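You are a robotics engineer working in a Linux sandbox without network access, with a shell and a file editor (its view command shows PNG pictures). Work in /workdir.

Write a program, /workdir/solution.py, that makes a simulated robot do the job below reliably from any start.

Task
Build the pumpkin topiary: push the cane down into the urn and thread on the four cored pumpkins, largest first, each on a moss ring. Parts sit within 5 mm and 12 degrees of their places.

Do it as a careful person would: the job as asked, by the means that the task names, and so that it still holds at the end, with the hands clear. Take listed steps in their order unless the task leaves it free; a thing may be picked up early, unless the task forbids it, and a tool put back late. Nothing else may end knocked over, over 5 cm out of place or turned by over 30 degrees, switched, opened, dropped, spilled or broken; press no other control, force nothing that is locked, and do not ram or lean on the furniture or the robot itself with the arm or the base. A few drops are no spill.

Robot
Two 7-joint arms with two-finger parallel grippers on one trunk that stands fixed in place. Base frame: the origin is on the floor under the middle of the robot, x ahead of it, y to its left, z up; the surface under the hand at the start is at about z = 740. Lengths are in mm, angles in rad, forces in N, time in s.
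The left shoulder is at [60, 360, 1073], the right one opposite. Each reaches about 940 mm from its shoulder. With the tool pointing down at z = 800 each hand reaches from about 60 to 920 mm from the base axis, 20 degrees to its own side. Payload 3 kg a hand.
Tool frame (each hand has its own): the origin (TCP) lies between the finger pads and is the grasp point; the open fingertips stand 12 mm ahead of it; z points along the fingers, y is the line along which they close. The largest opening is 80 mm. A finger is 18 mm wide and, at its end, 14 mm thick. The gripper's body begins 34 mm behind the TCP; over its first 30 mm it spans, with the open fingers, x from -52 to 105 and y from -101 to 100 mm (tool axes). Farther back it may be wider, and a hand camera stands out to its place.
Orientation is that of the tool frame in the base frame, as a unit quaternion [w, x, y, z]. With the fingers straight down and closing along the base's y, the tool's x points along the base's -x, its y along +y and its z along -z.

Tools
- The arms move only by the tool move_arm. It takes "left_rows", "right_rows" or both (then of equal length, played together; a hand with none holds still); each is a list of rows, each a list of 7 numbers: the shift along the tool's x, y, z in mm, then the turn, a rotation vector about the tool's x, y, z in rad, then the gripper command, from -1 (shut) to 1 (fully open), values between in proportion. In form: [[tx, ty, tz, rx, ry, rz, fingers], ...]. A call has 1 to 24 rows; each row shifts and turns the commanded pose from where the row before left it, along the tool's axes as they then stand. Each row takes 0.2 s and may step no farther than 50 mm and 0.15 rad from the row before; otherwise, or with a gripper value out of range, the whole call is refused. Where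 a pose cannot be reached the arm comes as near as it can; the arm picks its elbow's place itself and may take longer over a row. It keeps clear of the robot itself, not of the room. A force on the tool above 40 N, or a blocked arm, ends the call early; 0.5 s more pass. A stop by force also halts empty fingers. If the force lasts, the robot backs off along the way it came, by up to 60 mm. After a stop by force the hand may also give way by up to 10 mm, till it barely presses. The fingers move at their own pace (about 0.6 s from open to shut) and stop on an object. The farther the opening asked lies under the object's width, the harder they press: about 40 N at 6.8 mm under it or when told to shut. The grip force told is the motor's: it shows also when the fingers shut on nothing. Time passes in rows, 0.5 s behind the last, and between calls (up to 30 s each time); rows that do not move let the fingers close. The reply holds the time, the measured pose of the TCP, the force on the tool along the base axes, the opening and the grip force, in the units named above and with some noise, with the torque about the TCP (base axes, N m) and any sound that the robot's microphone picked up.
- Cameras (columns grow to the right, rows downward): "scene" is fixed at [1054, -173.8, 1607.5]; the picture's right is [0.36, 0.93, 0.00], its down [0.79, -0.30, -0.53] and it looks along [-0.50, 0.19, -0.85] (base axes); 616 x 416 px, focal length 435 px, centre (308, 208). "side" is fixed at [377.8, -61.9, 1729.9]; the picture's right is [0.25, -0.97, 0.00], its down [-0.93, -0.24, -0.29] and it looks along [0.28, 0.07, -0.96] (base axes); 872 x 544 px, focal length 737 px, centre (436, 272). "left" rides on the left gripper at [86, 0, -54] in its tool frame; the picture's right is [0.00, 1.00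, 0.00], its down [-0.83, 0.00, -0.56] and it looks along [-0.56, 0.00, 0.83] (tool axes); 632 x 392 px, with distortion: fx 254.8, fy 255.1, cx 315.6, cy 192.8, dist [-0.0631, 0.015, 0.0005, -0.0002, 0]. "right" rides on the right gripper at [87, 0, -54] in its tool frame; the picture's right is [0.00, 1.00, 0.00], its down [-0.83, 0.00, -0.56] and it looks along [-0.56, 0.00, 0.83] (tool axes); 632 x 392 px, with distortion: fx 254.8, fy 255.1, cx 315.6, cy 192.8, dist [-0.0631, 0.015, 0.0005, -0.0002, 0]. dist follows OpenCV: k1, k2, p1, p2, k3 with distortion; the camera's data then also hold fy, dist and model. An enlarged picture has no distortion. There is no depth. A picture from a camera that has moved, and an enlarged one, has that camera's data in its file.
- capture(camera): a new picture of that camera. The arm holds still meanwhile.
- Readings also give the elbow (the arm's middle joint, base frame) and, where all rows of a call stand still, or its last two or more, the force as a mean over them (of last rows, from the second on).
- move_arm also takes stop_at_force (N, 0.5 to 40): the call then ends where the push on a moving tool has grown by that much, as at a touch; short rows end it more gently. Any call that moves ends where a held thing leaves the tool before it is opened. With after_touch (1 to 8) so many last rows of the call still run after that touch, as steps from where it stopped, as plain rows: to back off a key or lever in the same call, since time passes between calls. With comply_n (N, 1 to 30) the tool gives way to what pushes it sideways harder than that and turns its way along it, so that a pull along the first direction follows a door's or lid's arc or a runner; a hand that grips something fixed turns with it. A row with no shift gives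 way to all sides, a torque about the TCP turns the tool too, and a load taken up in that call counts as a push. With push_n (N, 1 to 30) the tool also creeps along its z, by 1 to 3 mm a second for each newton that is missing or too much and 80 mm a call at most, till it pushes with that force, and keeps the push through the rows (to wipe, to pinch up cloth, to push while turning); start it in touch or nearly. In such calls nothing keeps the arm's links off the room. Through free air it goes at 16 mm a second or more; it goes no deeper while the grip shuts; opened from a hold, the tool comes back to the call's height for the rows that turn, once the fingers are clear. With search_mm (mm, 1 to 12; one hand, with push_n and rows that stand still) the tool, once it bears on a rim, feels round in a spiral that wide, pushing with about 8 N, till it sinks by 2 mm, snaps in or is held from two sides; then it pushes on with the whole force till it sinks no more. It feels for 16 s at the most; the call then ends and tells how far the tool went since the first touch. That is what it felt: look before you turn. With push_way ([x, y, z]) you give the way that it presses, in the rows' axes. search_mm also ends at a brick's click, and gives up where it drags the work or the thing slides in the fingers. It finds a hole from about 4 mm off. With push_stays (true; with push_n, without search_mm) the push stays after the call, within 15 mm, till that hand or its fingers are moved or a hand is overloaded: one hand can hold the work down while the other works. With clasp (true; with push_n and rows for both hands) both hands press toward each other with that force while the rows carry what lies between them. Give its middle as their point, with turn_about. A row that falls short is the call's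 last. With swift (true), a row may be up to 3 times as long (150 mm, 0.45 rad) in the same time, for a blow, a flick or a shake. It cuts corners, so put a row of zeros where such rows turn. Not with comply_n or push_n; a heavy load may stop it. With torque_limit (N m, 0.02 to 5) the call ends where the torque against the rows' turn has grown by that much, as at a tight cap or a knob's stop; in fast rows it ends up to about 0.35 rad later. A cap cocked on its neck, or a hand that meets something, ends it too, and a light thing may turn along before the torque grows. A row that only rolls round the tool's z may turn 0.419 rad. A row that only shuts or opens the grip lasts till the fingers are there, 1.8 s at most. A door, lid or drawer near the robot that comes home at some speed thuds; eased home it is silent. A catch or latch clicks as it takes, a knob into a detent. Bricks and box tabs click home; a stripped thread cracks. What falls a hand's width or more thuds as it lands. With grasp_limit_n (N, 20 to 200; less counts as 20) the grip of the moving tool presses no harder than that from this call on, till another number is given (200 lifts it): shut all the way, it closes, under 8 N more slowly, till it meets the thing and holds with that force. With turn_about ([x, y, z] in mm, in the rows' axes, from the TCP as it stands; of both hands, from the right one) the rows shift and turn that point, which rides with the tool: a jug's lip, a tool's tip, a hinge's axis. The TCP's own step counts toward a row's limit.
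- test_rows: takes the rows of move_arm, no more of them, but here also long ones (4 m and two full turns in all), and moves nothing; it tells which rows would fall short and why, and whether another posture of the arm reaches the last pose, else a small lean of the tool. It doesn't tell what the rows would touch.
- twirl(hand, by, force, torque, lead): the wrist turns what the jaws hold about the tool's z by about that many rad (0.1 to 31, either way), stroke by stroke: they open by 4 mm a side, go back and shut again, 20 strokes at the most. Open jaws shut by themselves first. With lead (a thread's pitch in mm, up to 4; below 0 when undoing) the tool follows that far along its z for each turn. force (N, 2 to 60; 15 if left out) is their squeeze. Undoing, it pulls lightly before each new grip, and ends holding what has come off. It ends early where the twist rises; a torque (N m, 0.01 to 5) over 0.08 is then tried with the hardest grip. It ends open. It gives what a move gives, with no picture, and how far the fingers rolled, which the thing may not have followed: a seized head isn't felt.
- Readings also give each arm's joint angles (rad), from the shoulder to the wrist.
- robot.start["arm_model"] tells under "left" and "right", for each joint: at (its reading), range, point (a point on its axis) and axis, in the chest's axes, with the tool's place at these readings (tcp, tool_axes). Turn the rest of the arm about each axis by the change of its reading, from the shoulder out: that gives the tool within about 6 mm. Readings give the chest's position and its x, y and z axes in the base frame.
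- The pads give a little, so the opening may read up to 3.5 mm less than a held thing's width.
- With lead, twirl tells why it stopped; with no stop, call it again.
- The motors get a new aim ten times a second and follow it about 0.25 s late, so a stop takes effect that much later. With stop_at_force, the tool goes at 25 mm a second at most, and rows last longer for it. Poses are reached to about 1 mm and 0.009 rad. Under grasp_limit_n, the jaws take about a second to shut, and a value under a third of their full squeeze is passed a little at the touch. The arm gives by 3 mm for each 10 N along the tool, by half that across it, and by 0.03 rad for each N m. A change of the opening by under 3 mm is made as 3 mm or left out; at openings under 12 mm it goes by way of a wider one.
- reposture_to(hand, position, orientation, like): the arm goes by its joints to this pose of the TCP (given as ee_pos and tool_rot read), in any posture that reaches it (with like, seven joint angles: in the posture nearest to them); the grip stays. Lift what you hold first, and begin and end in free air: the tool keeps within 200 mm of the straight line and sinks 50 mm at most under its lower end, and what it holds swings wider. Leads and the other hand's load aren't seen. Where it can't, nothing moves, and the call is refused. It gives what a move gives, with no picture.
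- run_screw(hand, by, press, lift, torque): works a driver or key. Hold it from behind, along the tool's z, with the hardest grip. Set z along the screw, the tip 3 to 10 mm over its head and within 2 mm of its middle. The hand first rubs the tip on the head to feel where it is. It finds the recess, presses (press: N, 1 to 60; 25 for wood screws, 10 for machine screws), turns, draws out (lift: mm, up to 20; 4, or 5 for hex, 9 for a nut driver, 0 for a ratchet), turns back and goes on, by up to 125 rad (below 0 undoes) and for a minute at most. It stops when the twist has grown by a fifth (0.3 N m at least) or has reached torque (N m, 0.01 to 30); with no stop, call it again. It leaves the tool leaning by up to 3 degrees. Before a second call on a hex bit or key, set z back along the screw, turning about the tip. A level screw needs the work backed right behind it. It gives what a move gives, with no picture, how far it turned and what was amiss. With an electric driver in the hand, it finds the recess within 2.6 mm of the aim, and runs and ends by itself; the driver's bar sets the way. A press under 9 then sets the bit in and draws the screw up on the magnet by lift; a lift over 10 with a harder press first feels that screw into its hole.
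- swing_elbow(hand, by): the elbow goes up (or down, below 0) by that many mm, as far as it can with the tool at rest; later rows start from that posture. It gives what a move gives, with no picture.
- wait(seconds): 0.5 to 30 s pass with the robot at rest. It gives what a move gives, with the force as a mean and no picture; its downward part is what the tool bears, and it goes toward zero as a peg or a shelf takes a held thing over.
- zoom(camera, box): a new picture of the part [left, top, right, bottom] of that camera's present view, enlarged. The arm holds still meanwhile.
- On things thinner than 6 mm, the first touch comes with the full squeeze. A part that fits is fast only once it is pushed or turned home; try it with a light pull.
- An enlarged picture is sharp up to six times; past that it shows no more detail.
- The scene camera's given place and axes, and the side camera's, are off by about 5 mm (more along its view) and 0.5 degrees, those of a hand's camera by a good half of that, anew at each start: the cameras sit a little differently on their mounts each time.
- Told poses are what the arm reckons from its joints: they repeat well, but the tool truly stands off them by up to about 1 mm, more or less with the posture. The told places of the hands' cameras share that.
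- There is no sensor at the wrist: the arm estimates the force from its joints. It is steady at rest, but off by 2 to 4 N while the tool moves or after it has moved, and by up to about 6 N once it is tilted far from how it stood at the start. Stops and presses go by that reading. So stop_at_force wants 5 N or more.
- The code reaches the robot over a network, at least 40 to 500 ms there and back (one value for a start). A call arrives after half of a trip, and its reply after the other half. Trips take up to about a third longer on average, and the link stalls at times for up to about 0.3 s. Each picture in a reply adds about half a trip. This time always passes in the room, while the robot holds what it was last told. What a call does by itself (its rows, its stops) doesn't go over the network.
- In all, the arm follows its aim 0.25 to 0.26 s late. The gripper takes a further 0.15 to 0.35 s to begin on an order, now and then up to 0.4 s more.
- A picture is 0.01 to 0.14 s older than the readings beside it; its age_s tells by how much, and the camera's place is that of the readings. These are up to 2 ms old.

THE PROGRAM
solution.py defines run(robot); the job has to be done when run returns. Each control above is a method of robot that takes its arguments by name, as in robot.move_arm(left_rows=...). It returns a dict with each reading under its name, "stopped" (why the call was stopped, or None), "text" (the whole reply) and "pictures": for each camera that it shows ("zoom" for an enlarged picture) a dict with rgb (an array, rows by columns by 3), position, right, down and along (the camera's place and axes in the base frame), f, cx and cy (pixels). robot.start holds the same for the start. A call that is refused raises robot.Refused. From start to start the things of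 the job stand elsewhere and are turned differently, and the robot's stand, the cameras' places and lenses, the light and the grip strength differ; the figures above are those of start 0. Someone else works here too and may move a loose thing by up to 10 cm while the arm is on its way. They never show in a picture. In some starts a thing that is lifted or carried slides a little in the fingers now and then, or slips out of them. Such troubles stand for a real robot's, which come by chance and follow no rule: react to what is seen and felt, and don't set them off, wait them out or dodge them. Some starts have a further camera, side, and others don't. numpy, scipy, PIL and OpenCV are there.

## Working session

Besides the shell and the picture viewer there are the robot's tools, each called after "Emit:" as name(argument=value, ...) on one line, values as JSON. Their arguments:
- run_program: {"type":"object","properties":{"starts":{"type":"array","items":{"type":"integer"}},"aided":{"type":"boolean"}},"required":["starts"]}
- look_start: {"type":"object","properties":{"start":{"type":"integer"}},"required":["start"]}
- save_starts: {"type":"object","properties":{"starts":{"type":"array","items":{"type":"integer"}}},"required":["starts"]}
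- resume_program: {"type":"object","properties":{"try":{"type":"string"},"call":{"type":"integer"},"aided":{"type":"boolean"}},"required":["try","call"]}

Start 0 reads:
time_s: 0.0
left_ee_pos: [641.5, 204.8, 1035.4]
left_tool_rot: [0.0, 0.001, 1.0, -0.001]
left_contact_force: [0.0, 0.0, 0.0]
left_ft_torque: [0.0, 0.0, 0.0]
left_grip_width: 80.1
left_finger_force: 0.0
left_joint angles: [0.182, 0.192, 0.082, 1.915, -0.017, 1.035, 0.271]
left_elbow: [198.1, 328.0, 1367.0]
right_ee_pos: [581.0, -305.8, 1019.9]
right_tool_rot: [0.0, 0.0, 1.0, 0.0]
right_contact_force: [0.0, 0.0, 0.0]
right_ft_torque: [0.0, 0.0, 0.0]
right_grip_width: 80.1
right_finger_force: 0.1
right_joint angles: [0.086, -0.012, 0.019, 2.222, 0.0, 0.932, 0.105]
right_elbow: [138.0, -352.0, 1390.0]
chest position: [-0.1, 0.1, 1072.8]
chest axes: [[1.0, -0.0004, 0.0], [0.0004, 1.0, 0.0], [0.0, 0.0, 1.0]]
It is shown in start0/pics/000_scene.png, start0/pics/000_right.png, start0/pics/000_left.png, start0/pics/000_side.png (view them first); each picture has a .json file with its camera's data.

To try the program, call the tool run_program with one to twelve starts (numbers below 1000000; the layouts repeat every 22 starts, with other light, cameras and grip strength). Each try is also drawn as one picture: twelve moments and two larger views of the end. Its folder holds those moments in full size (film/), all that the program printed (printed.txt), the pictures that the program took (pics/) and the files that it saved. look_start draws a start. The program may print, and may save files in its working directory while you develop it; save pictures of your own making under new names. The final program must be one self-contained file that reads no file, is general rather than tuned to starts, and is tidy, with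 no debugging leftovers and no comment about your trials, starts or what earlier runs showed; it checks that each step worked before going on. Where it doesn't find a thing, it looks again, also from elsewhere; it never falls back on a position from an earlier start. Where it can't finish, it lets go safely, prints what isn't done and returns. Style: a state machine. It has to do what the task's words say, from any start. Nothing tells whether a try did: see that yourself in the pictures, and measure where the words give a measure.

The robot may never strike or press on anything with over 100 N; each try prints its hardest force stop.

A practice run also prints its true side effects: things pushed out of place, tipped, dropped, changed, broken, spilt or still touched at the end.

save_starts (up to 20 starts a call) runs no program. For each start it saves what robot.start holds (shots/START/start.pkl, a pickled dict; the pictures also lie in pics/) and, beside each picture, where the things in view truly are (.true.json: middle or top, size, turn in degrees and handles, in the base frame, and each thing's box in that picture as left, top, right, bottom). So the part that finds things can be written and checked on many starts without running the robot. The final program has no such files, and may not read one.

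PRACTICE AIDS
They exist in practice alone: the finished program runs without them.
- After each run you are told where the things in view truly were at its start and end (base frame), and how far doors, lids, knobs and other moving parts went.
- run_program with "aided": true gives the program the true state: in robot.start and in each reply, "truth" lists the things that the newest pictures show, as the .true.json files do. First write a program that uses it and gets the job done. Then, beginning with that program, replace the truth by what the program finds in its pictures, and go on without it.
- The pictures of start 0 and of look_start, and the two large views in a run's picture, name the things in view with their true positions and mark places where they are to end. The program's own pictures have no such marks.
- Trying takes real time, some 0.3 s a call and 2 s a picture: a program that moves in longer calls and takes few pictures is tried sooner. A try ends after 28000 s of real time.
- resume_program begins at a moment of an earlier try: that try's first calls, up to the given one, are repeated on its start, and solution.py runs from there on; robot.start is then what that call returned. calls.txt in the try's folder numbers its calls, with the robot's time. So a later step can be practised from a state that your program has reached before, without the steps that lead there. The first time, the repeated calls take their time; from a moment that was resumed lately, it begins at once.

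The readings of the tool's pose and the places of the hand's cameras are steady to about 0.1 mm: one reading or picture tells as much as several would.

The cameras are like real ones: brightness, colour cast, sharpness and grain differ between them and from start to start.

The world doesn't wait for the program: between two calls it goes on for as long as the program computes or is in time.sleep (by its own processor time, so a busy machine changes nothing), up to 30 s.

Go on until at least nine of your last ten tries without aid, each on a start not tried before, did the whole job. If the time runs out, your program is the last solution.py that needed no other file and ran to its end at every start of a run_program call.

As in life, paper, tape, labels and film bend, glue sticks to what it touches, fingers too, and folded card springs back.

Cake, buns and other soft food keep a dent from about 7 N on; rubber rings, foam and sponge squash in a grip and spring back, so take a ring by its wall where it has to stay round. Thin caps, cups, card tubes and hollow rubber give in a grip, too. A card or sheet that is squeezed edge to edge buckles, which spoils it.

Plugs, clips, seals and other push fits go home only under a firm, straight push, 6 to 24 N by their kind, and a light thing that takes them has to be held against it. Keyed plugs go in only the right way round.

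```bash
cd /workdir; ls -laR . | head -50; cat start0/pics/*.json; nproc; free -g; python3 -V
```

```text
.:
total 16
drwxr-xr-x  4 agent agent 4096 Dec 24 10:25 .
drwxr-xr-x 22 root  root  4096 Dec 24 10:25 ..
drwxr-xr-x  2 agent agent 4096 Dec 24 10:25 pics
drwxr-xr-x  3 agent agent 4096 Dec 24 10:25 start0

./pics:
total 8
drwxr-xr-x 2 agent agent 4096 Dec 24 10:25 .
drwxr-xr-x 4 agent agent 4096 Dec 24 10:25 ..

./start0:
total 12
drwxr-xr-x 3 agent agent 4096 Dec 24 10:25 .
drwxr-xr-x 4 agent agent 4096 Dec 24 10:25 ..
drwxr-xr-x 2 agent agent 4096 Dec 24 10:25 pics

./start0/pics:
total 1624
drwxr-xr-x 2 agent agent   4096 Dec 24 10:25 .
drwxr-xr-x 3 agent agent   4096 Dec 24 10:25 ..
-rw-r--r-- 1 agent agent    272 Jan  1  1970 000_left.json
-rw-r--r-- 1 agent agent 289651 Jan  1  1970 000_left.png
-rw-r--r-- 1 agent agent    273 Jan  1  1970 000_right.json
-rw-r--r-- 1 agent agent 334003 Jan  1  1970 000_right.png
-rw-r--r-- 1 agent agent    196 Jan  1  1970 000_scene.json
-rw-r--r-- 1 agent agent 397373 Jan  1  1970 000_scene.png
-rw-r--r-- 1 agent agent    196 Jan  1  1970 000_side.json
-rw-r--r-- 1 agent agent 606543 Jan  1  1970 000_side.png
{"position": [555.2, 204.8, 1089.3], "right": [0.0004, 1.0, -0.0014], "down": [0.8269, 0.0004, 0.5624], "along": [0.5624, -0.0014, -0.8269], "f": 254.8, "cx": 315.6, "cy": 192.8, "fy": 255.1, "dist": [-0.0631, 0.015, 0.0005, -0.0002, 0], "model": "radial", "age_s": 0.018}{"position": [494.0, -305.3, 1073.9], "right": [-0.0005, 1.0, -0.0011], "down": [0.8277, 0.001, 0.5611], "along": [0.5611, -0.0006, -0.8277], "f": 254.8, "cx": 315.6, "cy": 192.8, "fy": 255.1, "dist": [-0.0631, 0.015, 0.0005, -0.0002, 0], "model": "radial", "age_s": 0.034}{"position": [1054.0, -173.8, 1607.5], "right": [0.3578, 0.9338, 0.0], "down": [0.7899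, -0.3027, -0.5334], "along": [-0.4981, 0.1909, -0.8459], "f": 435.4, "cx": 308.0, "cy": 208.0, "age_s": 0.05}{"position": [377.8, -61.9, 1729.9], "right": [0.2484, -0.9687, 0.0], "down": [-0.9275, -0.2378, -0.2886], "along": [0.2795, 0.0717, -0.9575], "f": 737.0, "cx": 436.0, "cy": 272.0, "age_s": 0.037}2
               total        used        free      shared  buff/cache   available
Mem:               3           0           3           0           0           3
Swap:              0           0           0
Python 3.13.15
```

View /workdir/start0/pics/000_scene.png

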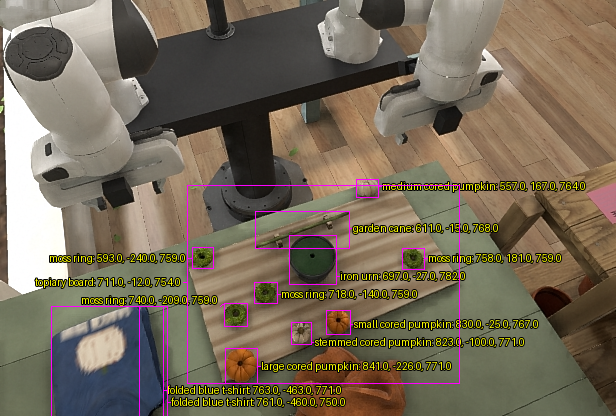

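View /workdir/start0/pics/000_side.png

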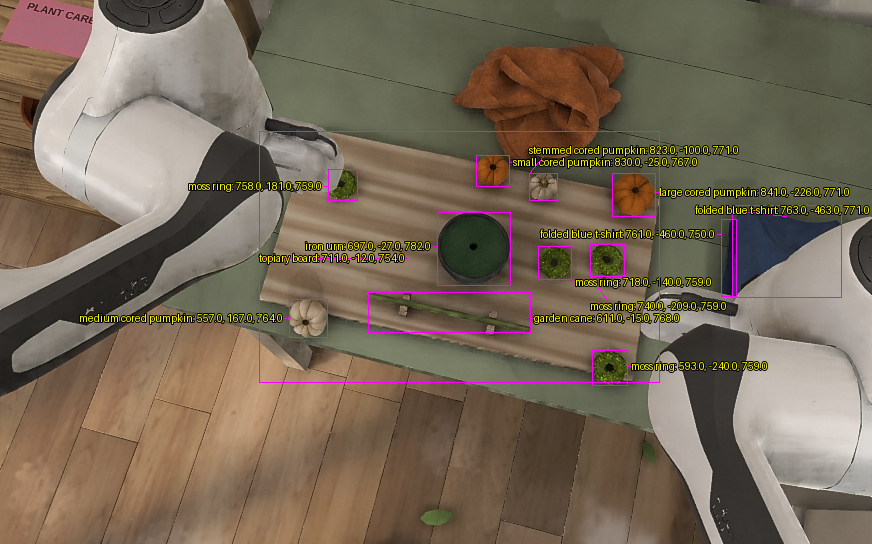

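View /workdir/start0/pics/000_left.png

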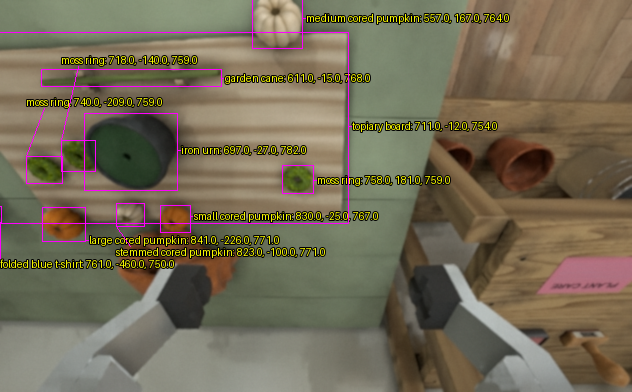

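View /workdir/start0/pics/000_right.png

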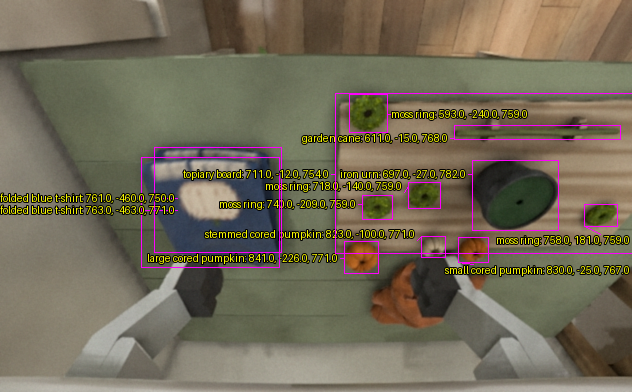

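Emit:
save_starts(starts=[0,1,2,3,4,5,6,7,8,9,10,11,12,13,14,15,16,17,18,19])

```text
shots/0: start.pkl, pics/000_scene.true.json, pics/000_right.true.json, pics/000_left.true.json, pics/000_side.true.json
shots/1: start.pkl, pics/000_scene.true.json, pics/000_right.true.json, pics/000_left.true.json, pics/000_side.true.json
shots/2: start.pkl, pics/000_scene.true.json, pics/000_right.true.json, pics/000_left.true.json, pics/000_side.true.json
shots/3: start.pkl, pics/000_scene.true.json, pics/000_right.true.json, pics/000_left.true.json, pics/000_side.true.json
shots/4: start.pkl, pics/000_scene.true.json, pics/000_right.true.json, pics/000_left.true.json, pics/000_side.true.json
shots/5: start.pkl, pics/000_scene.true.json, pics/000_right.true.json, pics/000_left.true.json, pics/000_side.true.json
shots/6: start.pkl, pics/000_scene.true.json, pics/000_right.true.json, pics/000_left.true.json, pics/000_side.true.json
shots/7: start.pkl, pics/000_scene.true.json, pics/000_right.true.json, pics/000_left.true.json, pics/000_side.true.json
shots/8: start.pkl, pics/000_scene.true.json, pics/000_right.true.json, pics/000_left.true.json, pics/000_side.true.json
shots/9: start.pkl, pics/000_scene.true.json, pics/000_right.true.json, pics/000_left.true.json, pics/000_side.true.json
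shots/10: start.pkl, pics/000_scene.true.json, pics/000_right.true.json, pics/000_left.true.json, pics/000_side.true.json
shots/11: start.pkl, pics/000_scene.true.json, pics/000_right.true.json, pics/000_left.true.json, pics/000_side.true.json
shots/12: start.pkl, pics/000_scene.true.json, pics/000_right.true.json, pics/000_left.true.json, pics/000_side.true.json
shots/13: start.pkl, pics/000_scene.true.json, pics/000_right.true.json, pics/000_left.true.json, pics/000_side.true.json
shots/14: start.pkl, pics/000_scene.true.json, pics/000_right.true.json, pics/000_left.true.json, pics/000_side.true.json
shots/15: start.pkl, pics/000_scene.true.json, pics/000_right.true.json, pics/000_left.true.json, pics/000_side.true.json
shots/16: start.pkl, pics/000_scene.true.json, pics/000_right.true.json, pics/000_left.true.json, pics/000_side.true.json
shots/17: start.pkl, pics/000_scene.true.json, pics/000_right.true.json, pics/000_left.true.json, pics/000_side.true.json
shots/18: start.pkl, pics/000_scene.true.json, pics/000_right.true.json, pics/000_left.true.json, pics/000_side.true.json
shots/19: start.pkl, pics/000_scene.true.json, pics/000_right.true.json, pics/000_left.true.json, pics/000_side.true.json
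```

Emit:
look_start(start=1)

```text
time_s: 0.0
left_ee_pos: [590.3, 160.4, 1079.4]
left_tool_rot: [0.001, 0.002, 1.0, 0.0]
left_contact_force: [0.0, 0.0, 0.0]
left_ft_torque: [0.0, 0.0, 0.0]
left_grip_width: 79.9
left_finger_force: 0.1
left_joint angles: [0.232, 0.051, 0.131, 1.986, -0.009, 1.107, 0.363]
left_elbow: [153.1, 327.0, 1385.1]
right_ee_pos: [614.9, -242.8, 1040.0]
right_tool_rot: [0.0, 0.0, 1.0, 0.0]
right_contact_force: [0.0, 0.0, 0.0]
right_ft_torque: [0.0, 0.0, 0.0]
right_grip_width: 79.9
right_finger_force: 0.0
right_joint angles: [0.127, 0.089, 0.082, 2.04, -0.009, 1.014, 0.215]
right_elbow: [168.1, -339.1, 1380.0]
chest position: [-0.1, -0.1, 1072.8]
chest axes: [[1.0, -0.0004, 0.0], [0.0004, 1.0, 0.0], [0.0, 0.0, 1.0]]
pictures: runs/002_start1/pics/000_scene.png, runs/002_start1/pics/000_right.png, runs/002_start1/pics/000_left.png, runs/002_start1/pics/000_side.png
```

```bash
cd /workdir; ls -R shots/0 runs; cat shots/0/pics/000_side.true.json; echo; python3 -c "
import pickle
s=pickle.load(open('shots/0/start.pkl','rb'))
for k,v in s.items():
    if k=='pictures':
        for c,p in v.items(): print(c,{a:(b if a!='rgb' else b.shape) for a,b in p.items()})
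    else: print(repr(k),':',v)
"
```

```text
runs:
002_start1

runs/002_start1:
pics

runs/002_start1/pics:
000_left.json
000_left.png
000_right.json
000_right.png
000_scene.json
000_scene.png
000_side.json
000_side.png

shots/0:
pics
start.pkl

shots/0/pics:
000_left.json
000_left.png
000_left.true.json
000_right.json
000_right.png
000_right.true.json
000_scene.json
000_scene.png
000_scene.true.json
000_side.json
000_side.png
000_side.true.json
{"time_s": 0.0, "things": [{"name": "iron urn", "centre": [697.0, -27.0, 782.0], "size": [96.0, 96.0, 60.0], "yaw": 88.0, "tilt": 0, "foot_top_z": [752.0, 812.0], "box": [437, 212, 510, 285]}, {"name": "moss ring", "centre": [758.0, 181.0, 759.0], "size": [46.0, 44.0, 15.0], "yaw": 106.0, "tilt": 0, "foot_top_z": [752.0, 767.0], "box": [328, 169, 357, 200]}, {"name": "large cored pumpkin", "centre": [841.0, -226.0, 771.0], "size": [60.0, 60.0, 39.0], "yaw": -88.0, "tilt": 0, "foot_top_z": [752.0, 791.0], "box": [612, 173, 655, 216]}, {"name": "moss ring", "centre": [740.0, -209.0, 759.0], "size": [46.0, 44.0, 15.0], "yaw": -69.0, "tilt": 0, "foot_top_z": [752.0, 767.0], "box": [590, 244, 624, 276]}, {"name": "medium cored pumpkin", "centre": [557.0, 167.0, 764.0], "size": [53.0, 53.0, 35.0], "yaw": -52.0, "tilt": 44, "foot_top_z": [725.0, 802.0], "box": [289, 299, 327, 337]}, {"name": "moss ring", "centre": [593.0, -240.0, 759.0], "size": [46.0, 44.0, 15.0], "yaw": 146.0, "tilt": 0, "foot_top_z": [752.0, 767.0], "box": [592, 350, 627, 385]}, {"name": "small cored pumpkin", "centre": [830.0, -25.0, 767.0], "size": [46.0, 46.0, 31.0], "yaw": -83.0, "tilt": 0, "foot_top_z": [752.0, 783.0], "box": [476, 155, 509, 186]}, {"name": "moss ring", "centre": [718.0, -140.0, 759.0], "size": [46.0, 44.0, 15.0], "yaw": 84.0, "tilt": 0, "foot_top_z":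 [752.0, 767.0], "box": [538, 246, 571, 279]}, {"name": "stemmed cored pumpkin", "centre": [823.0, -100.0, 771.0], "size": [40.0, 40.0, 38.0], "yaw": 131.0, "tilt": 0, "foot_top_z": [752.0, 790.0], "box": [529, 173, 557, 200]}, {"name": "garden cane", "centre": [611.0, -15.0, 768.0], "size": [8.0, 8.0, 223.0], "yaw": 54.0, "tilt": 90, "foot_top_z": [764.0, 772.0], "box": [368, 292, 530, 332]}, {"name": "folded blue t-shirt", "centre": [763.0, -463.0, 771.0], "size": [189.0, 229.0, 21.0], "yaw": -89.0, "tilt": 0, "foot_top_z": [761.0, 782.0], "box": [732, 205, 841, 297]}, {"name": "folded blue t-shirt", "centre": [761.0, -460.0, 750.0], "size": [189.0, 229.0, 21.0], "yaw": -91.0, "tilt": 0, "foot_top_z": [738.0, 762.0], "box": [721, 219, 736, 296]}, {"name": "topiary board", "centre": [711.0, -12.0, 754.0], "size": [520.0, 270.0, 29.0], "yaw": -88.0, "tilt": 0, "foot_top_z": [740.0, 769.0], "box": [259, 131, 659, 382]}]}
'stopped' : None
'text' : time_s: 0.0
left_ee_pos: [641.5, 204.8, 1035.4]
left_tool_rot: [0.0, 0.001, 1.0, -0.001]
left_contact_force: [0.0, 0.0, 0.0]
left_ft_torque: [0.0, 0.0, 0.0]
left_grip_width: 80.1
left_finger_force: 0.0
left_joint angles: [0.182, 0.192, 0.082, 1.915, -0.017, 1.035, 0.271]
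left_elbow: [198.1, 328.0, 1367.0]
right_ee_pos: [581.0, -305.8, 1019.9]
right_tool_rot: [0.0, 0.0, 1.0, 0.0]
right_contact_force: [0.0, 0.0, 0.0]
right_ft_torque: [0.0, 0.0, 0.0]
right_grip_width: 80.1
right_finger_force: 0.1
right_joint angles: [0.086, -0.012, 0.019, 2.222, 0.0, 0.932, 0.105]
right_elbow: [138.0, -352.0, 1390.0]
chest position: [-0.1, 0.1, 1072.8]
chest axes: [[1.0, -0.0004, 0.0], [0.0004, 1.0, 0.0], [0.0, 0.0, 1.0]]
'time_s' : 0.0
'left_ee_pos' : [641.5, 204.8, 1035.4]
'left_tool_rot' : [0.0, 0.001, 1.0, -0.001]
'left_contact_force' : [0.0, 0.0, 0.0]
'left_ft_torque' : [0.0, 0.0, 0.0]
'left_grip_width' : 80.1
'left_finger_force' : 0.0
'left_joint angles' : [0.182, 0.192, 0.082, 1.915, -0.017, 1.035, 0.271]
'left_elbow' : [198.1, 328.0, 1367.0]
'right_ee_pos' : [581.0, -305.8, 1019.9]
'right_tool_rot' : [0.0, 0.0, 1.0, 0.0]
'right_contact_force' : [0.0, 0.0, 0.0]
'right_ft_torque' : [0.0, 0.0, 0.0]
'right_grip_width' : 80.1
'right_finger_force' : 0.1
'right_joint angles' : [0.086, -0.012, 0.019, 2.222, 0.0, 0.932, 0.105]
'right_elbow' : [138.0, -352.0, 1390.0]
'chest position' : [-0.1, 0.1, 1072.8]
'chest axes' : [[1.0, -0.0004, 0.0], [0.0004, 1.0, 0.0], [0.0, 0.0, 1.0]]
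scene {'position': array([1054. , -173.8, 1607.5]), 'right': array([0.3578, 0.9338, 0.    ]), 'down': array([ 0.7899, -0.3027, -0.5334]), 'along': array([-0.4981,  0.1909, -0.8459]), 'f': 435.4, 'cx': 308.0, 'cy': 208.0, 'age_s': 0.05, 'rgb': (416, 616, 3)}
right {'position': array([ 494. , -305.3, 1073.9]), 'right': array([-5.0e-04,  1.0e+00, -1.1e-03]), 'down': array([0.8277, 0.001 , 0.5611]), 'along': array([ 5.611e-01, -6.000e-04, -8.277e-01]), 'f': 254.8, 'cx': 315.6, 'cy': 192.8, 'fy': 255.1, 'dist': array([-0.0631,  0.015 ,  0.0005, -0.0002,  0.    ]), 'model': 'radial', 'age_s': 0.034, 'rgb': (392, 632, 3)}
left {'position': array([ 555.2,  204.8, 1089.3]), 'right': array([ 4.0e-04,  1.0e+00, -1.4e-03]), 'down': array([8.269e-01, 4.000e-04, 5.624e-01]), 'along': array([ 0.5624, -0.0014, -0.8269]), 'f': 254.8, 'cx': 315.6, 'cy': 192.8, 'fy': 255.1, 'dist': array([-0.0631,  0.015 ,  0.0005, -0.0002,  0.    ]), 'model': 'radial', 'age_s': 0.018, 'rgb': (392, 632, 3)}
side {'position': array([ 377.8,  -61.9, 1729.9]), 'right': array([ 0.2484, -0.9687,  0.    ]), 'down': array([-0.9275, -0.2378, -0.2886]), 'along': array([ 0.2795,  0.0717, -0.9575]), 'f': 737.0, 'cx': 436.0, 'cy': 272.0, 'age_s': 0.037, 'rgb': (544, 872, 3)}
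'arm_model' : {'left': {'at': [0.18239, 0.19234, 0.08238, 1.9148, -0.01745, 1.03428, 0.27088], 'range': [[-2.86234, 2.86234], [-1.72788, 1.72788], [-2.86234, 2.86234], [0.10472, 3.03687], [-2.86234, 2.86234], [-0.57596, 3.12414], [-3.64774, 2.07694]], 'point': [[60.0, 360.0, 0.0], [60.0, 360.0, 0.0], [119.4, 349.0, 310.2], [197.5, 327.7, 294.5], [556.5, 228.9, 169.4], [556.5, 228.9, 169.4], [641.3, 205.2, 62.5]], 'axis': [[0.0, 0.0, -1.0], [0.1814, 0.9834, 0.0], [-0.188, 0.0347, -0.9816], [0.2602, 0.9654, -0.0157], [-0.8282, 0.2316, 0.5104], [0.2689, 0.9632, -0.0007], [-0.0006, 0.0009, 1.0]], 'slides': [False, False, False, False, False, False, False], 'tcp': [641.4, 205.1, -37.5], 'tool_axes': [[-1.0, 0.0013, -0.0006], [0.0013, 1.0, -0.0009], [0.0006, -0.0009, -1.0]]}, 'right': {'at': [0.08604, -0.01152, 0.0185, 2.22198, -0.00035, 0.93201, 0.10489], 'range': [[-2.86234, 2.86234], [-1.72788, 1.72788], [-2.86234, 2.86234], [0.10472, 3.03687], [-2.86234, 2.86234], [-0.57596, 3.12414], [-3.64774, 2.07694]], 'point': [[60.0, -360.0, 0.0], [60.0, -360.0, 0.0], [56.4, -360.3, 316.0], [138.4, -351.7, 316.9], [493.8, -314.5, 153.9], [493.8, -314.5, 153.9], [581.2, -305.3, 46.8]], 'axis': [[0.0, 0.0, 1.0], [-0.0859, 0.9963, 0.0], [-0.0114, -0.001, 0.9999], [-0.1044, 0.9945, -0.0002], [0.7979, 0.0836, -0.597], [-0.1046, 0.9945, -0.0005], [-0.0009, -0.0006, -1.0]], 'slides': [False, False, False, False, False, False, False], 'tcp': [581.1, -305.4, -53.2], 'tool_axes': [[-1.0, 0.0002, 0.0009], [0.0002, 1.0, -0.0006], [-0.0009, -0.0006, -1.0]]}}
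```

Emit:
save_starts(starts=[20,21,22,23,24,25,26,27,28,29,30,31,32,33,34,35,36,37,38,39])

```text
shots/20: start.pkl, pics/000_scene.true.json, pics/000_right.true.json, pics/000_left.true.json, pics/000_side.true.json
shots/21: start.pkl, pics/000_scene.true.json, pics/000_right.true.json, pics/000_left.true.json, pics/000_side.true.json
shots/22: start.pkl, pics/000_scene.true.json, pics/000_right.true.json, pics/000_left.true.json, pics/000_side.true.json
shots/23: start.pkl, pics/000_scene.true.json, pics/000_right.true.json, pics/000_left.true.json, pics/000_side.true.json
shots/24: start.pkl, pics/000_scene.true.json, pics/000_right.true.json, pics/000_left.true.json, pics/000_side.true.json
shots/25: start.pkl, pics/000_scene.true.json, pics/000_right.true.json, pics/000_left.true.json, pics/000_side.true.json
shots/26: start.pkl, pics/000_scene.true.json, pics/000_right.true.json, pics/000_left.true.json, pics/000_side.true.json
shots/27: start.pkl, pics/000_scene.true.json, pics/000_right.true.json, pics/000_left.true.json, pics/000_side.true.json
shots/28: start.pkl, pics/000_scene.true.json, pics/000_right.true.json, pics/000_left.true.json, pics/000_side.true.json
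shots/29: start.pkl, pics/000_scene.true.json, pics/000_right.true.json, pics/000_left.true.json, pics/000_side.true.json
shots/30: start.pkl, pics/000_scene.true.json, pics/000_right.true.json, pics/000_left.true.json, pics/000_side.true.json
shots/31: start.pkl, pics/000_scene.true.json, pics/000_right.true.json, pics/000_left.true.json, pics/000_side.true.json
shots/32: start.pkl, pics/000_scene.true.json, pics/000_right.true.json, pics/000_left.true.json, pics/000_side.true.json
shots/33: start.pkl, pics/000_scene.true.json, pics/000_right.true.json, pics/000_left.true.json, pics/000_side.true.json
shots/34: start.pkl, pics/000_scene.true.json, pics/000_right.true.json, pics/000_left.true.json, pics/000_side.true.json
shots/35: start.pkl, pics/000_scene.true.json, pics/000_right.true.json, pics/000_left.true.json, pics/000_side.true.json
shots/36: start.pkl, pics/000_scene.true.json, pics/000_right.true.json, pics/000_left.true.json, pics/000_side.true.json
shots/37: start.pkl, pics/000_scene.true.json, pics/000_right.true.json, pics/000_left.true.json, pics/000_side.true.json
shots/38: start.pkl, pics/000_scene.true.json, pics/000_right.true.json, pics/000_left.true.json, pics/000_side.true.json
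shots/39: start.pkl, pics/000_scene.true.json, pics/000_right.true.json, pics/000_left.true.json, pics/000_side.true.json
```

```bash
cd /workdir; mkdir -p tools view; cat > tools/truth.py <<'E'
import json,glob,pickle,sys
def truth(s):
    out={}
    L=[]
    for f in sorted(glob.glob(f'/workdir/shots/{s}/pics/*.true.json')):
        for t in json.load(open(f))['things']:
            k=(t['name'],tuple(t['centre']))
            if k not in out: out[k]=t
    return list(out.values())
if __name__=='__main__':
  for s in range(int(sys.argv[1]),int(sys.argv[2])):
    st=pickle.load(open(f'/workdir/shots/{s}/start.pkl','rb'))
    print('==',s,list(st['pictures']),st['left_ee_pos'],st['right_ee_pos'],st['chest position'])
    for t in sorted(truth(s),key=lambda t:t['name']):
        print('   ',t['name'],t['centre'],t['size'],t['yaw'],t['tilt'],t['foot_top_z'])
E
python3 tools/truth.py 1 8
```

```text
== 1 ['scene', 'right', 'left', 'side'] [590.3, 160.4, 1079.4] [614.9, -242.8, 1040.0] [-0.1, -0.1, 1072.8]
    folded blue t-shirt [813.0, -463.0, 771.0] [189.0, 229.0, 21.0] -89.0 0 [761.0, 782.0]
    folded blue t-shirt [811.0, -460.0, 750.0] [189.0, 229.0, 21.0] -91.0 0 [738.0, 762.0]
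    garden cane [656.0, -57.0, 768.0] [8.0, 8.0, 223.0] 165.0 90 [764.0, 772.0]
    iron urn [806.0, -103.0, 782.0] [96.0, 96.0, 60.0] -2.0 0 [752.0, 812.0]
    large cored pumpkin [804.0, -292.0, 771.0] [60.0, 60.0, 39.0] -59.0 0 [752.0, 791.0]
    medium cored pumpkin [690.0, 219.0, 762.0] [53.0, 53.0, 35.0] 78.0 32 [731.0, 793.0]
    moss ring [635.0, 134.0, 759.0] [46.0, 44.0, 15.0] 97.0 0 [752.0, 767.0]
    moss ring [711.0, 106.0, 759.0] [46.0, 44.0, 15.0] 69.0 0 [752.0, 767.0]
    moss ring [894.0, -285.0, 757.0] [46.0, 44.0, 15.0] 62.0 35 [733.0, 780.0]
    moss ring [639.0, -233.0, 759.0] [46.0, 44.0, 15.0] 97.0 0 [752.0, 767.0]
    small cored pumpkin [778.0, 138.0, 767.0] [46.0, 46.0, 31.0] 90.0 0 [752.0, 783.0]
    stemmed cored pumpkin [831.0, -191.0, 771.0] [40.0, 40.0, 38.0] -12.0 0 [752.0, 790.0]
    topiary board [756.0, -59.0, 754.0] [520.0, 270.0, 29.0] -91.0 0 [740.0, 769.0]
== 2 ['scene', 'right', 'left', 'side'] [634.3, 279.2, 1039.0] [592.5, -264.7, 1097.1] [-0.1, -0.1, 1073.0]
    folded blue t-shirt [763.0, -463.0, 771.0] [189.0, 229.0, 21.0] -89.0 0 [761.0, 782.0]
    folded blue t-shirt [761.0, -460.0, 750.0] [189.0, 229.0, 21.0] -91.0 0 [738.0, 762.0]
    garden cane [615.0, -60.0, 768.0] [8.0, 8.0, 223.0] 172.0 90 [764.0, 772.0]
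    index card [836.0, 590.0, 881.0] [127.0, 76.0, 1.0] -90.0 0 [880.0, 881.0]
    iron urn [741.0, -70.0, 782.0] [96.0, 96.0, 60.0] 87.0 0 [752.0, 812.0]
    large cored pumpkin [667.0, -183.0, 771.0] [60.0, 60.0, 39.0] -81.0 0 [752.0, 791.0]
    medium cored pumpkin [564.0, 131.0, 762.0] [53.0, 53.0, 35.0] -9.0 34 [731.0, 793.0]
    moss ring [671.0, 127.0, 759.0] [46.0, 44.0, 15.0] -166.0 0 [752.0, 767.0]
    moss ring [685.0, 65.0, 759.0] [46.0, 44.0, 15.0] -90.0 0 [752.0, 767.0]
    moss ring [602.0, -305.0, 759.0] [46.0, 44.0, 15.0] 6.0 0 [752.0, 767.0]
    moss ring [757.0, 36.0, 759.0] [46.0, 44.0, 15.0] 133.0 0 [752.0, 767.0]
    small cored pumpkin [596.0, 213.0, 761.0] [46.0, 46.0, 31.0] 66.0 47 [730.0, 792.0]
    stemmed cored pumpkin [830.0, 8.0, 771.0] [40.0, 40.0, 38.0] 174.0 0 [752.0, 790.0]
    topiary board [715.0, -60.0, 754.0] [520.0, 270.0, 29.0] -90.0 0 [740.0, 769.0]
== 3 ['scene', 'right', 'left', 'side'] [583.4, 383.8, 1035.1] [509.9, -100.1, 1080.6] [0.1, -0.0, 1072.9]
    garden cane [612.0, 102.0, 768.0] [8.0, 8.0, 223.0] -162.0 90 [764.0, 772.0]
    iron urn [782.0, 183.0, 782.0] [96.0, 96.0, 60.0] 173.0 0 [752.0, 812.0]
    large cored pumpkin [580.0, -130.0, 771.0] [60.0, 60.0, 39.0] 107.0 0 [752.0, 791.0]
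    medium cored pumpkin [564.0, 304.0, 763.0] [53.0, 53.0, 35.0] -126.0 42 [725.0, 801.0]
    moss ring [821.0, 311.0, 759.0] [46.0, 44.0, 15.0] -177.0 0 [752.0, 767.0]
    moss ring [783.0, 45.0, 759.0] [46.0, 44.0, 15.0] 41.0 0 [752.0, 767.0]
    moss ring [856.0, -136.0, 756.0] [46.0, 44.0, 15.0] -106.0 29 [736.0, 776.0]
    moss ring [814.0, -59.0, 759.0] [46.0, 44.0, 15.0] 54.0 0 [752.0, 767.0]
    small cored pumpkin [731.0, 347.0, 767.0] [46.0, 46.0, 31.0] -138.0 0 [752.0, 783.0]
    stemmed cored pumpkin [669.0, 47.0, 771.0] [40.0, 40.0, 38.0] 175.0 0 [752.0, 790.0]
    topiary board [712.0, 102.0, 754.0] [520.0, 270.0, 29.0] -90.0 0 [740.0, 769.0]
== 4 ['scene', 'right', 'left', 'side'] [589.9, 188.7, 1070.2] [570.1, -230.5, 1037.9] [0.1, -0.1, 1072.9]
    folded blue t-shirt [763.0, -463.0, 771.0] [189.0, 229.0, 21.0] -89.0 0 [761.0, 782.0]
    folded blue t-shirt [761.0, -460.0, 750.0] [189.0, 229.0, 21.0] -91.0 0 [738.0, 762.0]
    garden cane [608.0, -62.0, 768.0] [8.0, 8.0, 223.0] -179.0 90 [764.0, 772.0]
    iron urn [748.0, -56.0, 782.0] [96.0, 96.0, 60.0] -88.0 0 [752.0, 812.0]
    large cored pumpkin [844.0, -285.0, 771.0] [60.0, 60.0, 39.0] -111.0 0 [752.0, 791.0]
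    medium cored pumpkin [805.0, 95.0, 769.0] [53.0, 53.0, 35.0] 43.0 0 [752.0, 787.0]
    moss ring [614.0, 186.0, 759.0] [46.0, 44.0, 15.0] -91.0 0 [752.0, 767.0]
    moss ring [630.0, 91.0, 759.0] [46.0, 44.0, 15.0] -75.0 0 [752.0, 767.0]
    moss ring [575.0, -236.0, 758.0] [46.0, 44.0, 15.0] -77.0 39 [735.0, 780.0]
    moss ring [661.0, -81.0, 759.0] [46.0, 44.0, 15.0] -164.0 0 [752.0, 767.0]
    small cored pumpkin [707.0, 172.0, 767.0] [46.0, 46.0, 31.0] -155.0 0 [752.0, 783.0]
    stemmed cored pumpkin [810.0, -153.0, 771.0] [40.0, 40.0, 38.0] -14.0 0 [752.0, 790.0]
    topiary board [708.0, -58.0, 754.0] [520.0, 270.0, 29.0] -88.0 0 [740.0, 769.0]
== 5 ['scene', 'right', 'left', 'side'] [444.2, 265.3, 1106.3] [669.5, -191.8, 1061.1] [-0.1, -0.1, 1073.0]
    folded blue t-shirt [763.0, -363.0, 771.0] [189.0, 229.0, 21.0] -89.0 0 [761.0, 782.0]
    folded blue t-shirt [761.0, -360.0, 750.0] [189.0, 229.0, 21.0] -91.0 0 [738.0, 762.0]
    garden cane [615.0, 40.0, 768.0] [8.0, 8.0, 223.0] 29.0 90 [764.0, 772.0]
    iron urn [694.0, 15.0, 782.0] [96.0, 96.0, 60.0] -77.0 0 [752.0, 812.0]
    large cored pumpkin [828.0, -185.0, 771.0] [60.0, 60.0, 39.0] 116.0 0 [752.0, 791.0]
    medium cored pumpkin [730.0, 202.0, 769.0] [53.0, 53.0, 35.0] 100.0 0 [752.0, 787.0]
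    moss ring [570.0, 218.0, 755.0] [46.0, 44.0, 15.0] -21.0 28 [735.0, 775.0]
    moss ring [737.0, 285.0, 759.0] [46.0, 44.0, 15.0] 37.0 0 [752.0, 767.0]
    moss ring [695.0, -85.0, 759.0] [46.0, 44.0, 15.0] -90.0 0 [752.0, 767.0]
    moss ring [655.0, -158.0, 759.0] [46.0, 44.0, 15.0] -23.0 0 [752.0, 767.0]
    small cored pumpkin [828.0, 281.0, 767.0] [46.0, 46.0, 31.0] 92.0 0 [752.0, 783.0]
    stemmed cored pumpkin [822.0, 184.0, 771.0] [40.0, 40.0, 38.0] 117.0 0 [752.0, 790.0]
    topiary board [715.0, 40.0, 754.0] [520.0, 270.0, 29.0] -90.0 0 [740.0, 769.0]
== 6 ['scene', 'right', 'left', 'side'] [578.9, 255.8, 1040.9] [489.5, -241.7, 1116.9] [0.0, -0.1, 1073.0]
    garden cane [615.0, 40.0, 768.0] [8.0, 8.0, 223.0] 179.0 90 [764.0, 772.0]
    iron urn [755.0, 40.0, 782.0] [96.0, 96.0, 60.0] -90.0 0 [752.0, 812.0]
    large cored pumpkin [732.0, -163.0, 771.0] [60.0, 60.0, 39.0] -13.0 0 [752.0, 791.0]
    medium cored pumpkin [785.0, 155.0, 769.0] [53.0, 53.0, 35.0] -50.0 0 [752.0, 787.0]
    moss ring [711.0, 272.0, 759.0] [46.0, 44.0, 15.0] -107.0 0 [752.0, 767.0]
    moss ring [674.0, 151.0, 759.0] [46.0, 44.0, 15.0] -72.0 0 [752.0, 767.0]
    moss ring [771.0, -46.0, 759.0] [46.0, 44.0, 15.0] -169.0 0 [752.0, 767.0]
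    moss ring [856.0, -201.0, 757.0] [46.0, 44.0, 15.0] -90.0 38 [738.0, 777.0]
    small cored pumpkin [782.0, 242.0, 767.0] [46.0, 46.0, 31.0] -10.0 0 [752.0, 783.0]
    stemmed cored pumpkin [561.0, -135.0, 761.0] [40.0, 40.0, 38.0] -46.0 39 [729.0, 794.0]
    topiary board [715.0, 40.0, 754.0] [520.0, 270.0, 29.0] -90.0 0 [740.0, 769.0]
== 7 ['scene', 'right', 'left', 'side'] [515.4, 160.5, 1111.3] [544.3, -191.8, 1015.8] [0.1, 0.2, 1072.9]
    folded blue t-shirt [763.0, -463.0, 771.0] [189.0, 229.0, 21.0] -89.0 0 [761.0, 782.0]
    folded blue t-shirt [761.0, -460.0, 750.0] [189.0, 229.0, 21.0] -91.0 0 [738.0, 762.0]
    garden cane [615.0, -46.0, 768.0] [8.0, 8.0, 223.0] 22.0 90 [764.0, 772.0]
    iron urn [702.0, -61.0, 782.0] [96.0, 96.0, 60.0] -174.0 0 [752.0, 812.0]
    large cored pumpkin [764.0, -282.0, 771.0] [60.0, 60.0, 39.0] -12.0 0 [752.0, 791.0]
    medium cored pumpkin [575.0, 215.0, 763.0] [53.0, 53.0, 35.0] -159.0 36 [726.0, 799.0]
    moss ring [687.0, 43.0, 759.0] [46.0, 44.0, 15.0] -47.0 0 [752.0, 767.0]
    moss ring [574.0, 19.0, 757.0] [46.0, 44.0, 15.0] 0.0 32 [738.0, 775.0]
    moss ring [811.0, 4.0, 759.0] [46.0, 44.0, 15.0] 157.0 0 [752.0, 767.0]
    moss ring [805.0, -145.0, 759.0] [46.0, 44.0, 15.0] 44.0 0 [752.0, 767.0]
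    small cored pumpkin [731.0, 124.0, 767.0] [46.0, 46.0, 31.0] 167.0 0 [752.0, 783.0]
    stemmed cored pumpkin [837.0, 77.0, 771.0] [40.0, 40.0, 38.0] 9.0 0 [752.0, 790.0]
    topiary board [715.0, -48.0, 754.0] [520.0, 270.0, 29.0] -91.0 0 [740.0, 769.0]
```

```bash
cd /workdir; cat > tools/mont.py <<'E'
import pickle,sys,numpy as np,cv2
from PIL import Image
cam=sys.argv[1]; a,b=int(sys.argv[2]),int(sys.argv[3]); cols=int(sys.argv[4])
ims=[]
for s in range(a,b):
    st=pickle.load(open(f'/workdir/shots/{s}/start.pkl','rb'))
    if cam not in st['pictures']: continue
    im=st['pictures'][cam]['rgb'].copy()
    im=cv2.resize(im,(616,416)) if cam!='side' else cv2.resize(im,(654,408))
    cv2.putText(im,str(s),(5,25),0,0.9,(255,255,0),2)
    ims.append(im)
while len(ims)%cols: ims.append(np.zeros_like(ims[0]))
Image.fromarray(np.vstack([np.hstack(ims[i:i+cols]) for i in range(0,len(ims),cols)])).save(f'/workdir/view/m_{cam}_{a}.png')
E
python3 tools/mont.py scene 0 9 3; python3 tools/mont.py scene 9 21 3; python3 tools/mont.py side 0 9 3
```

```text
(no output)
```

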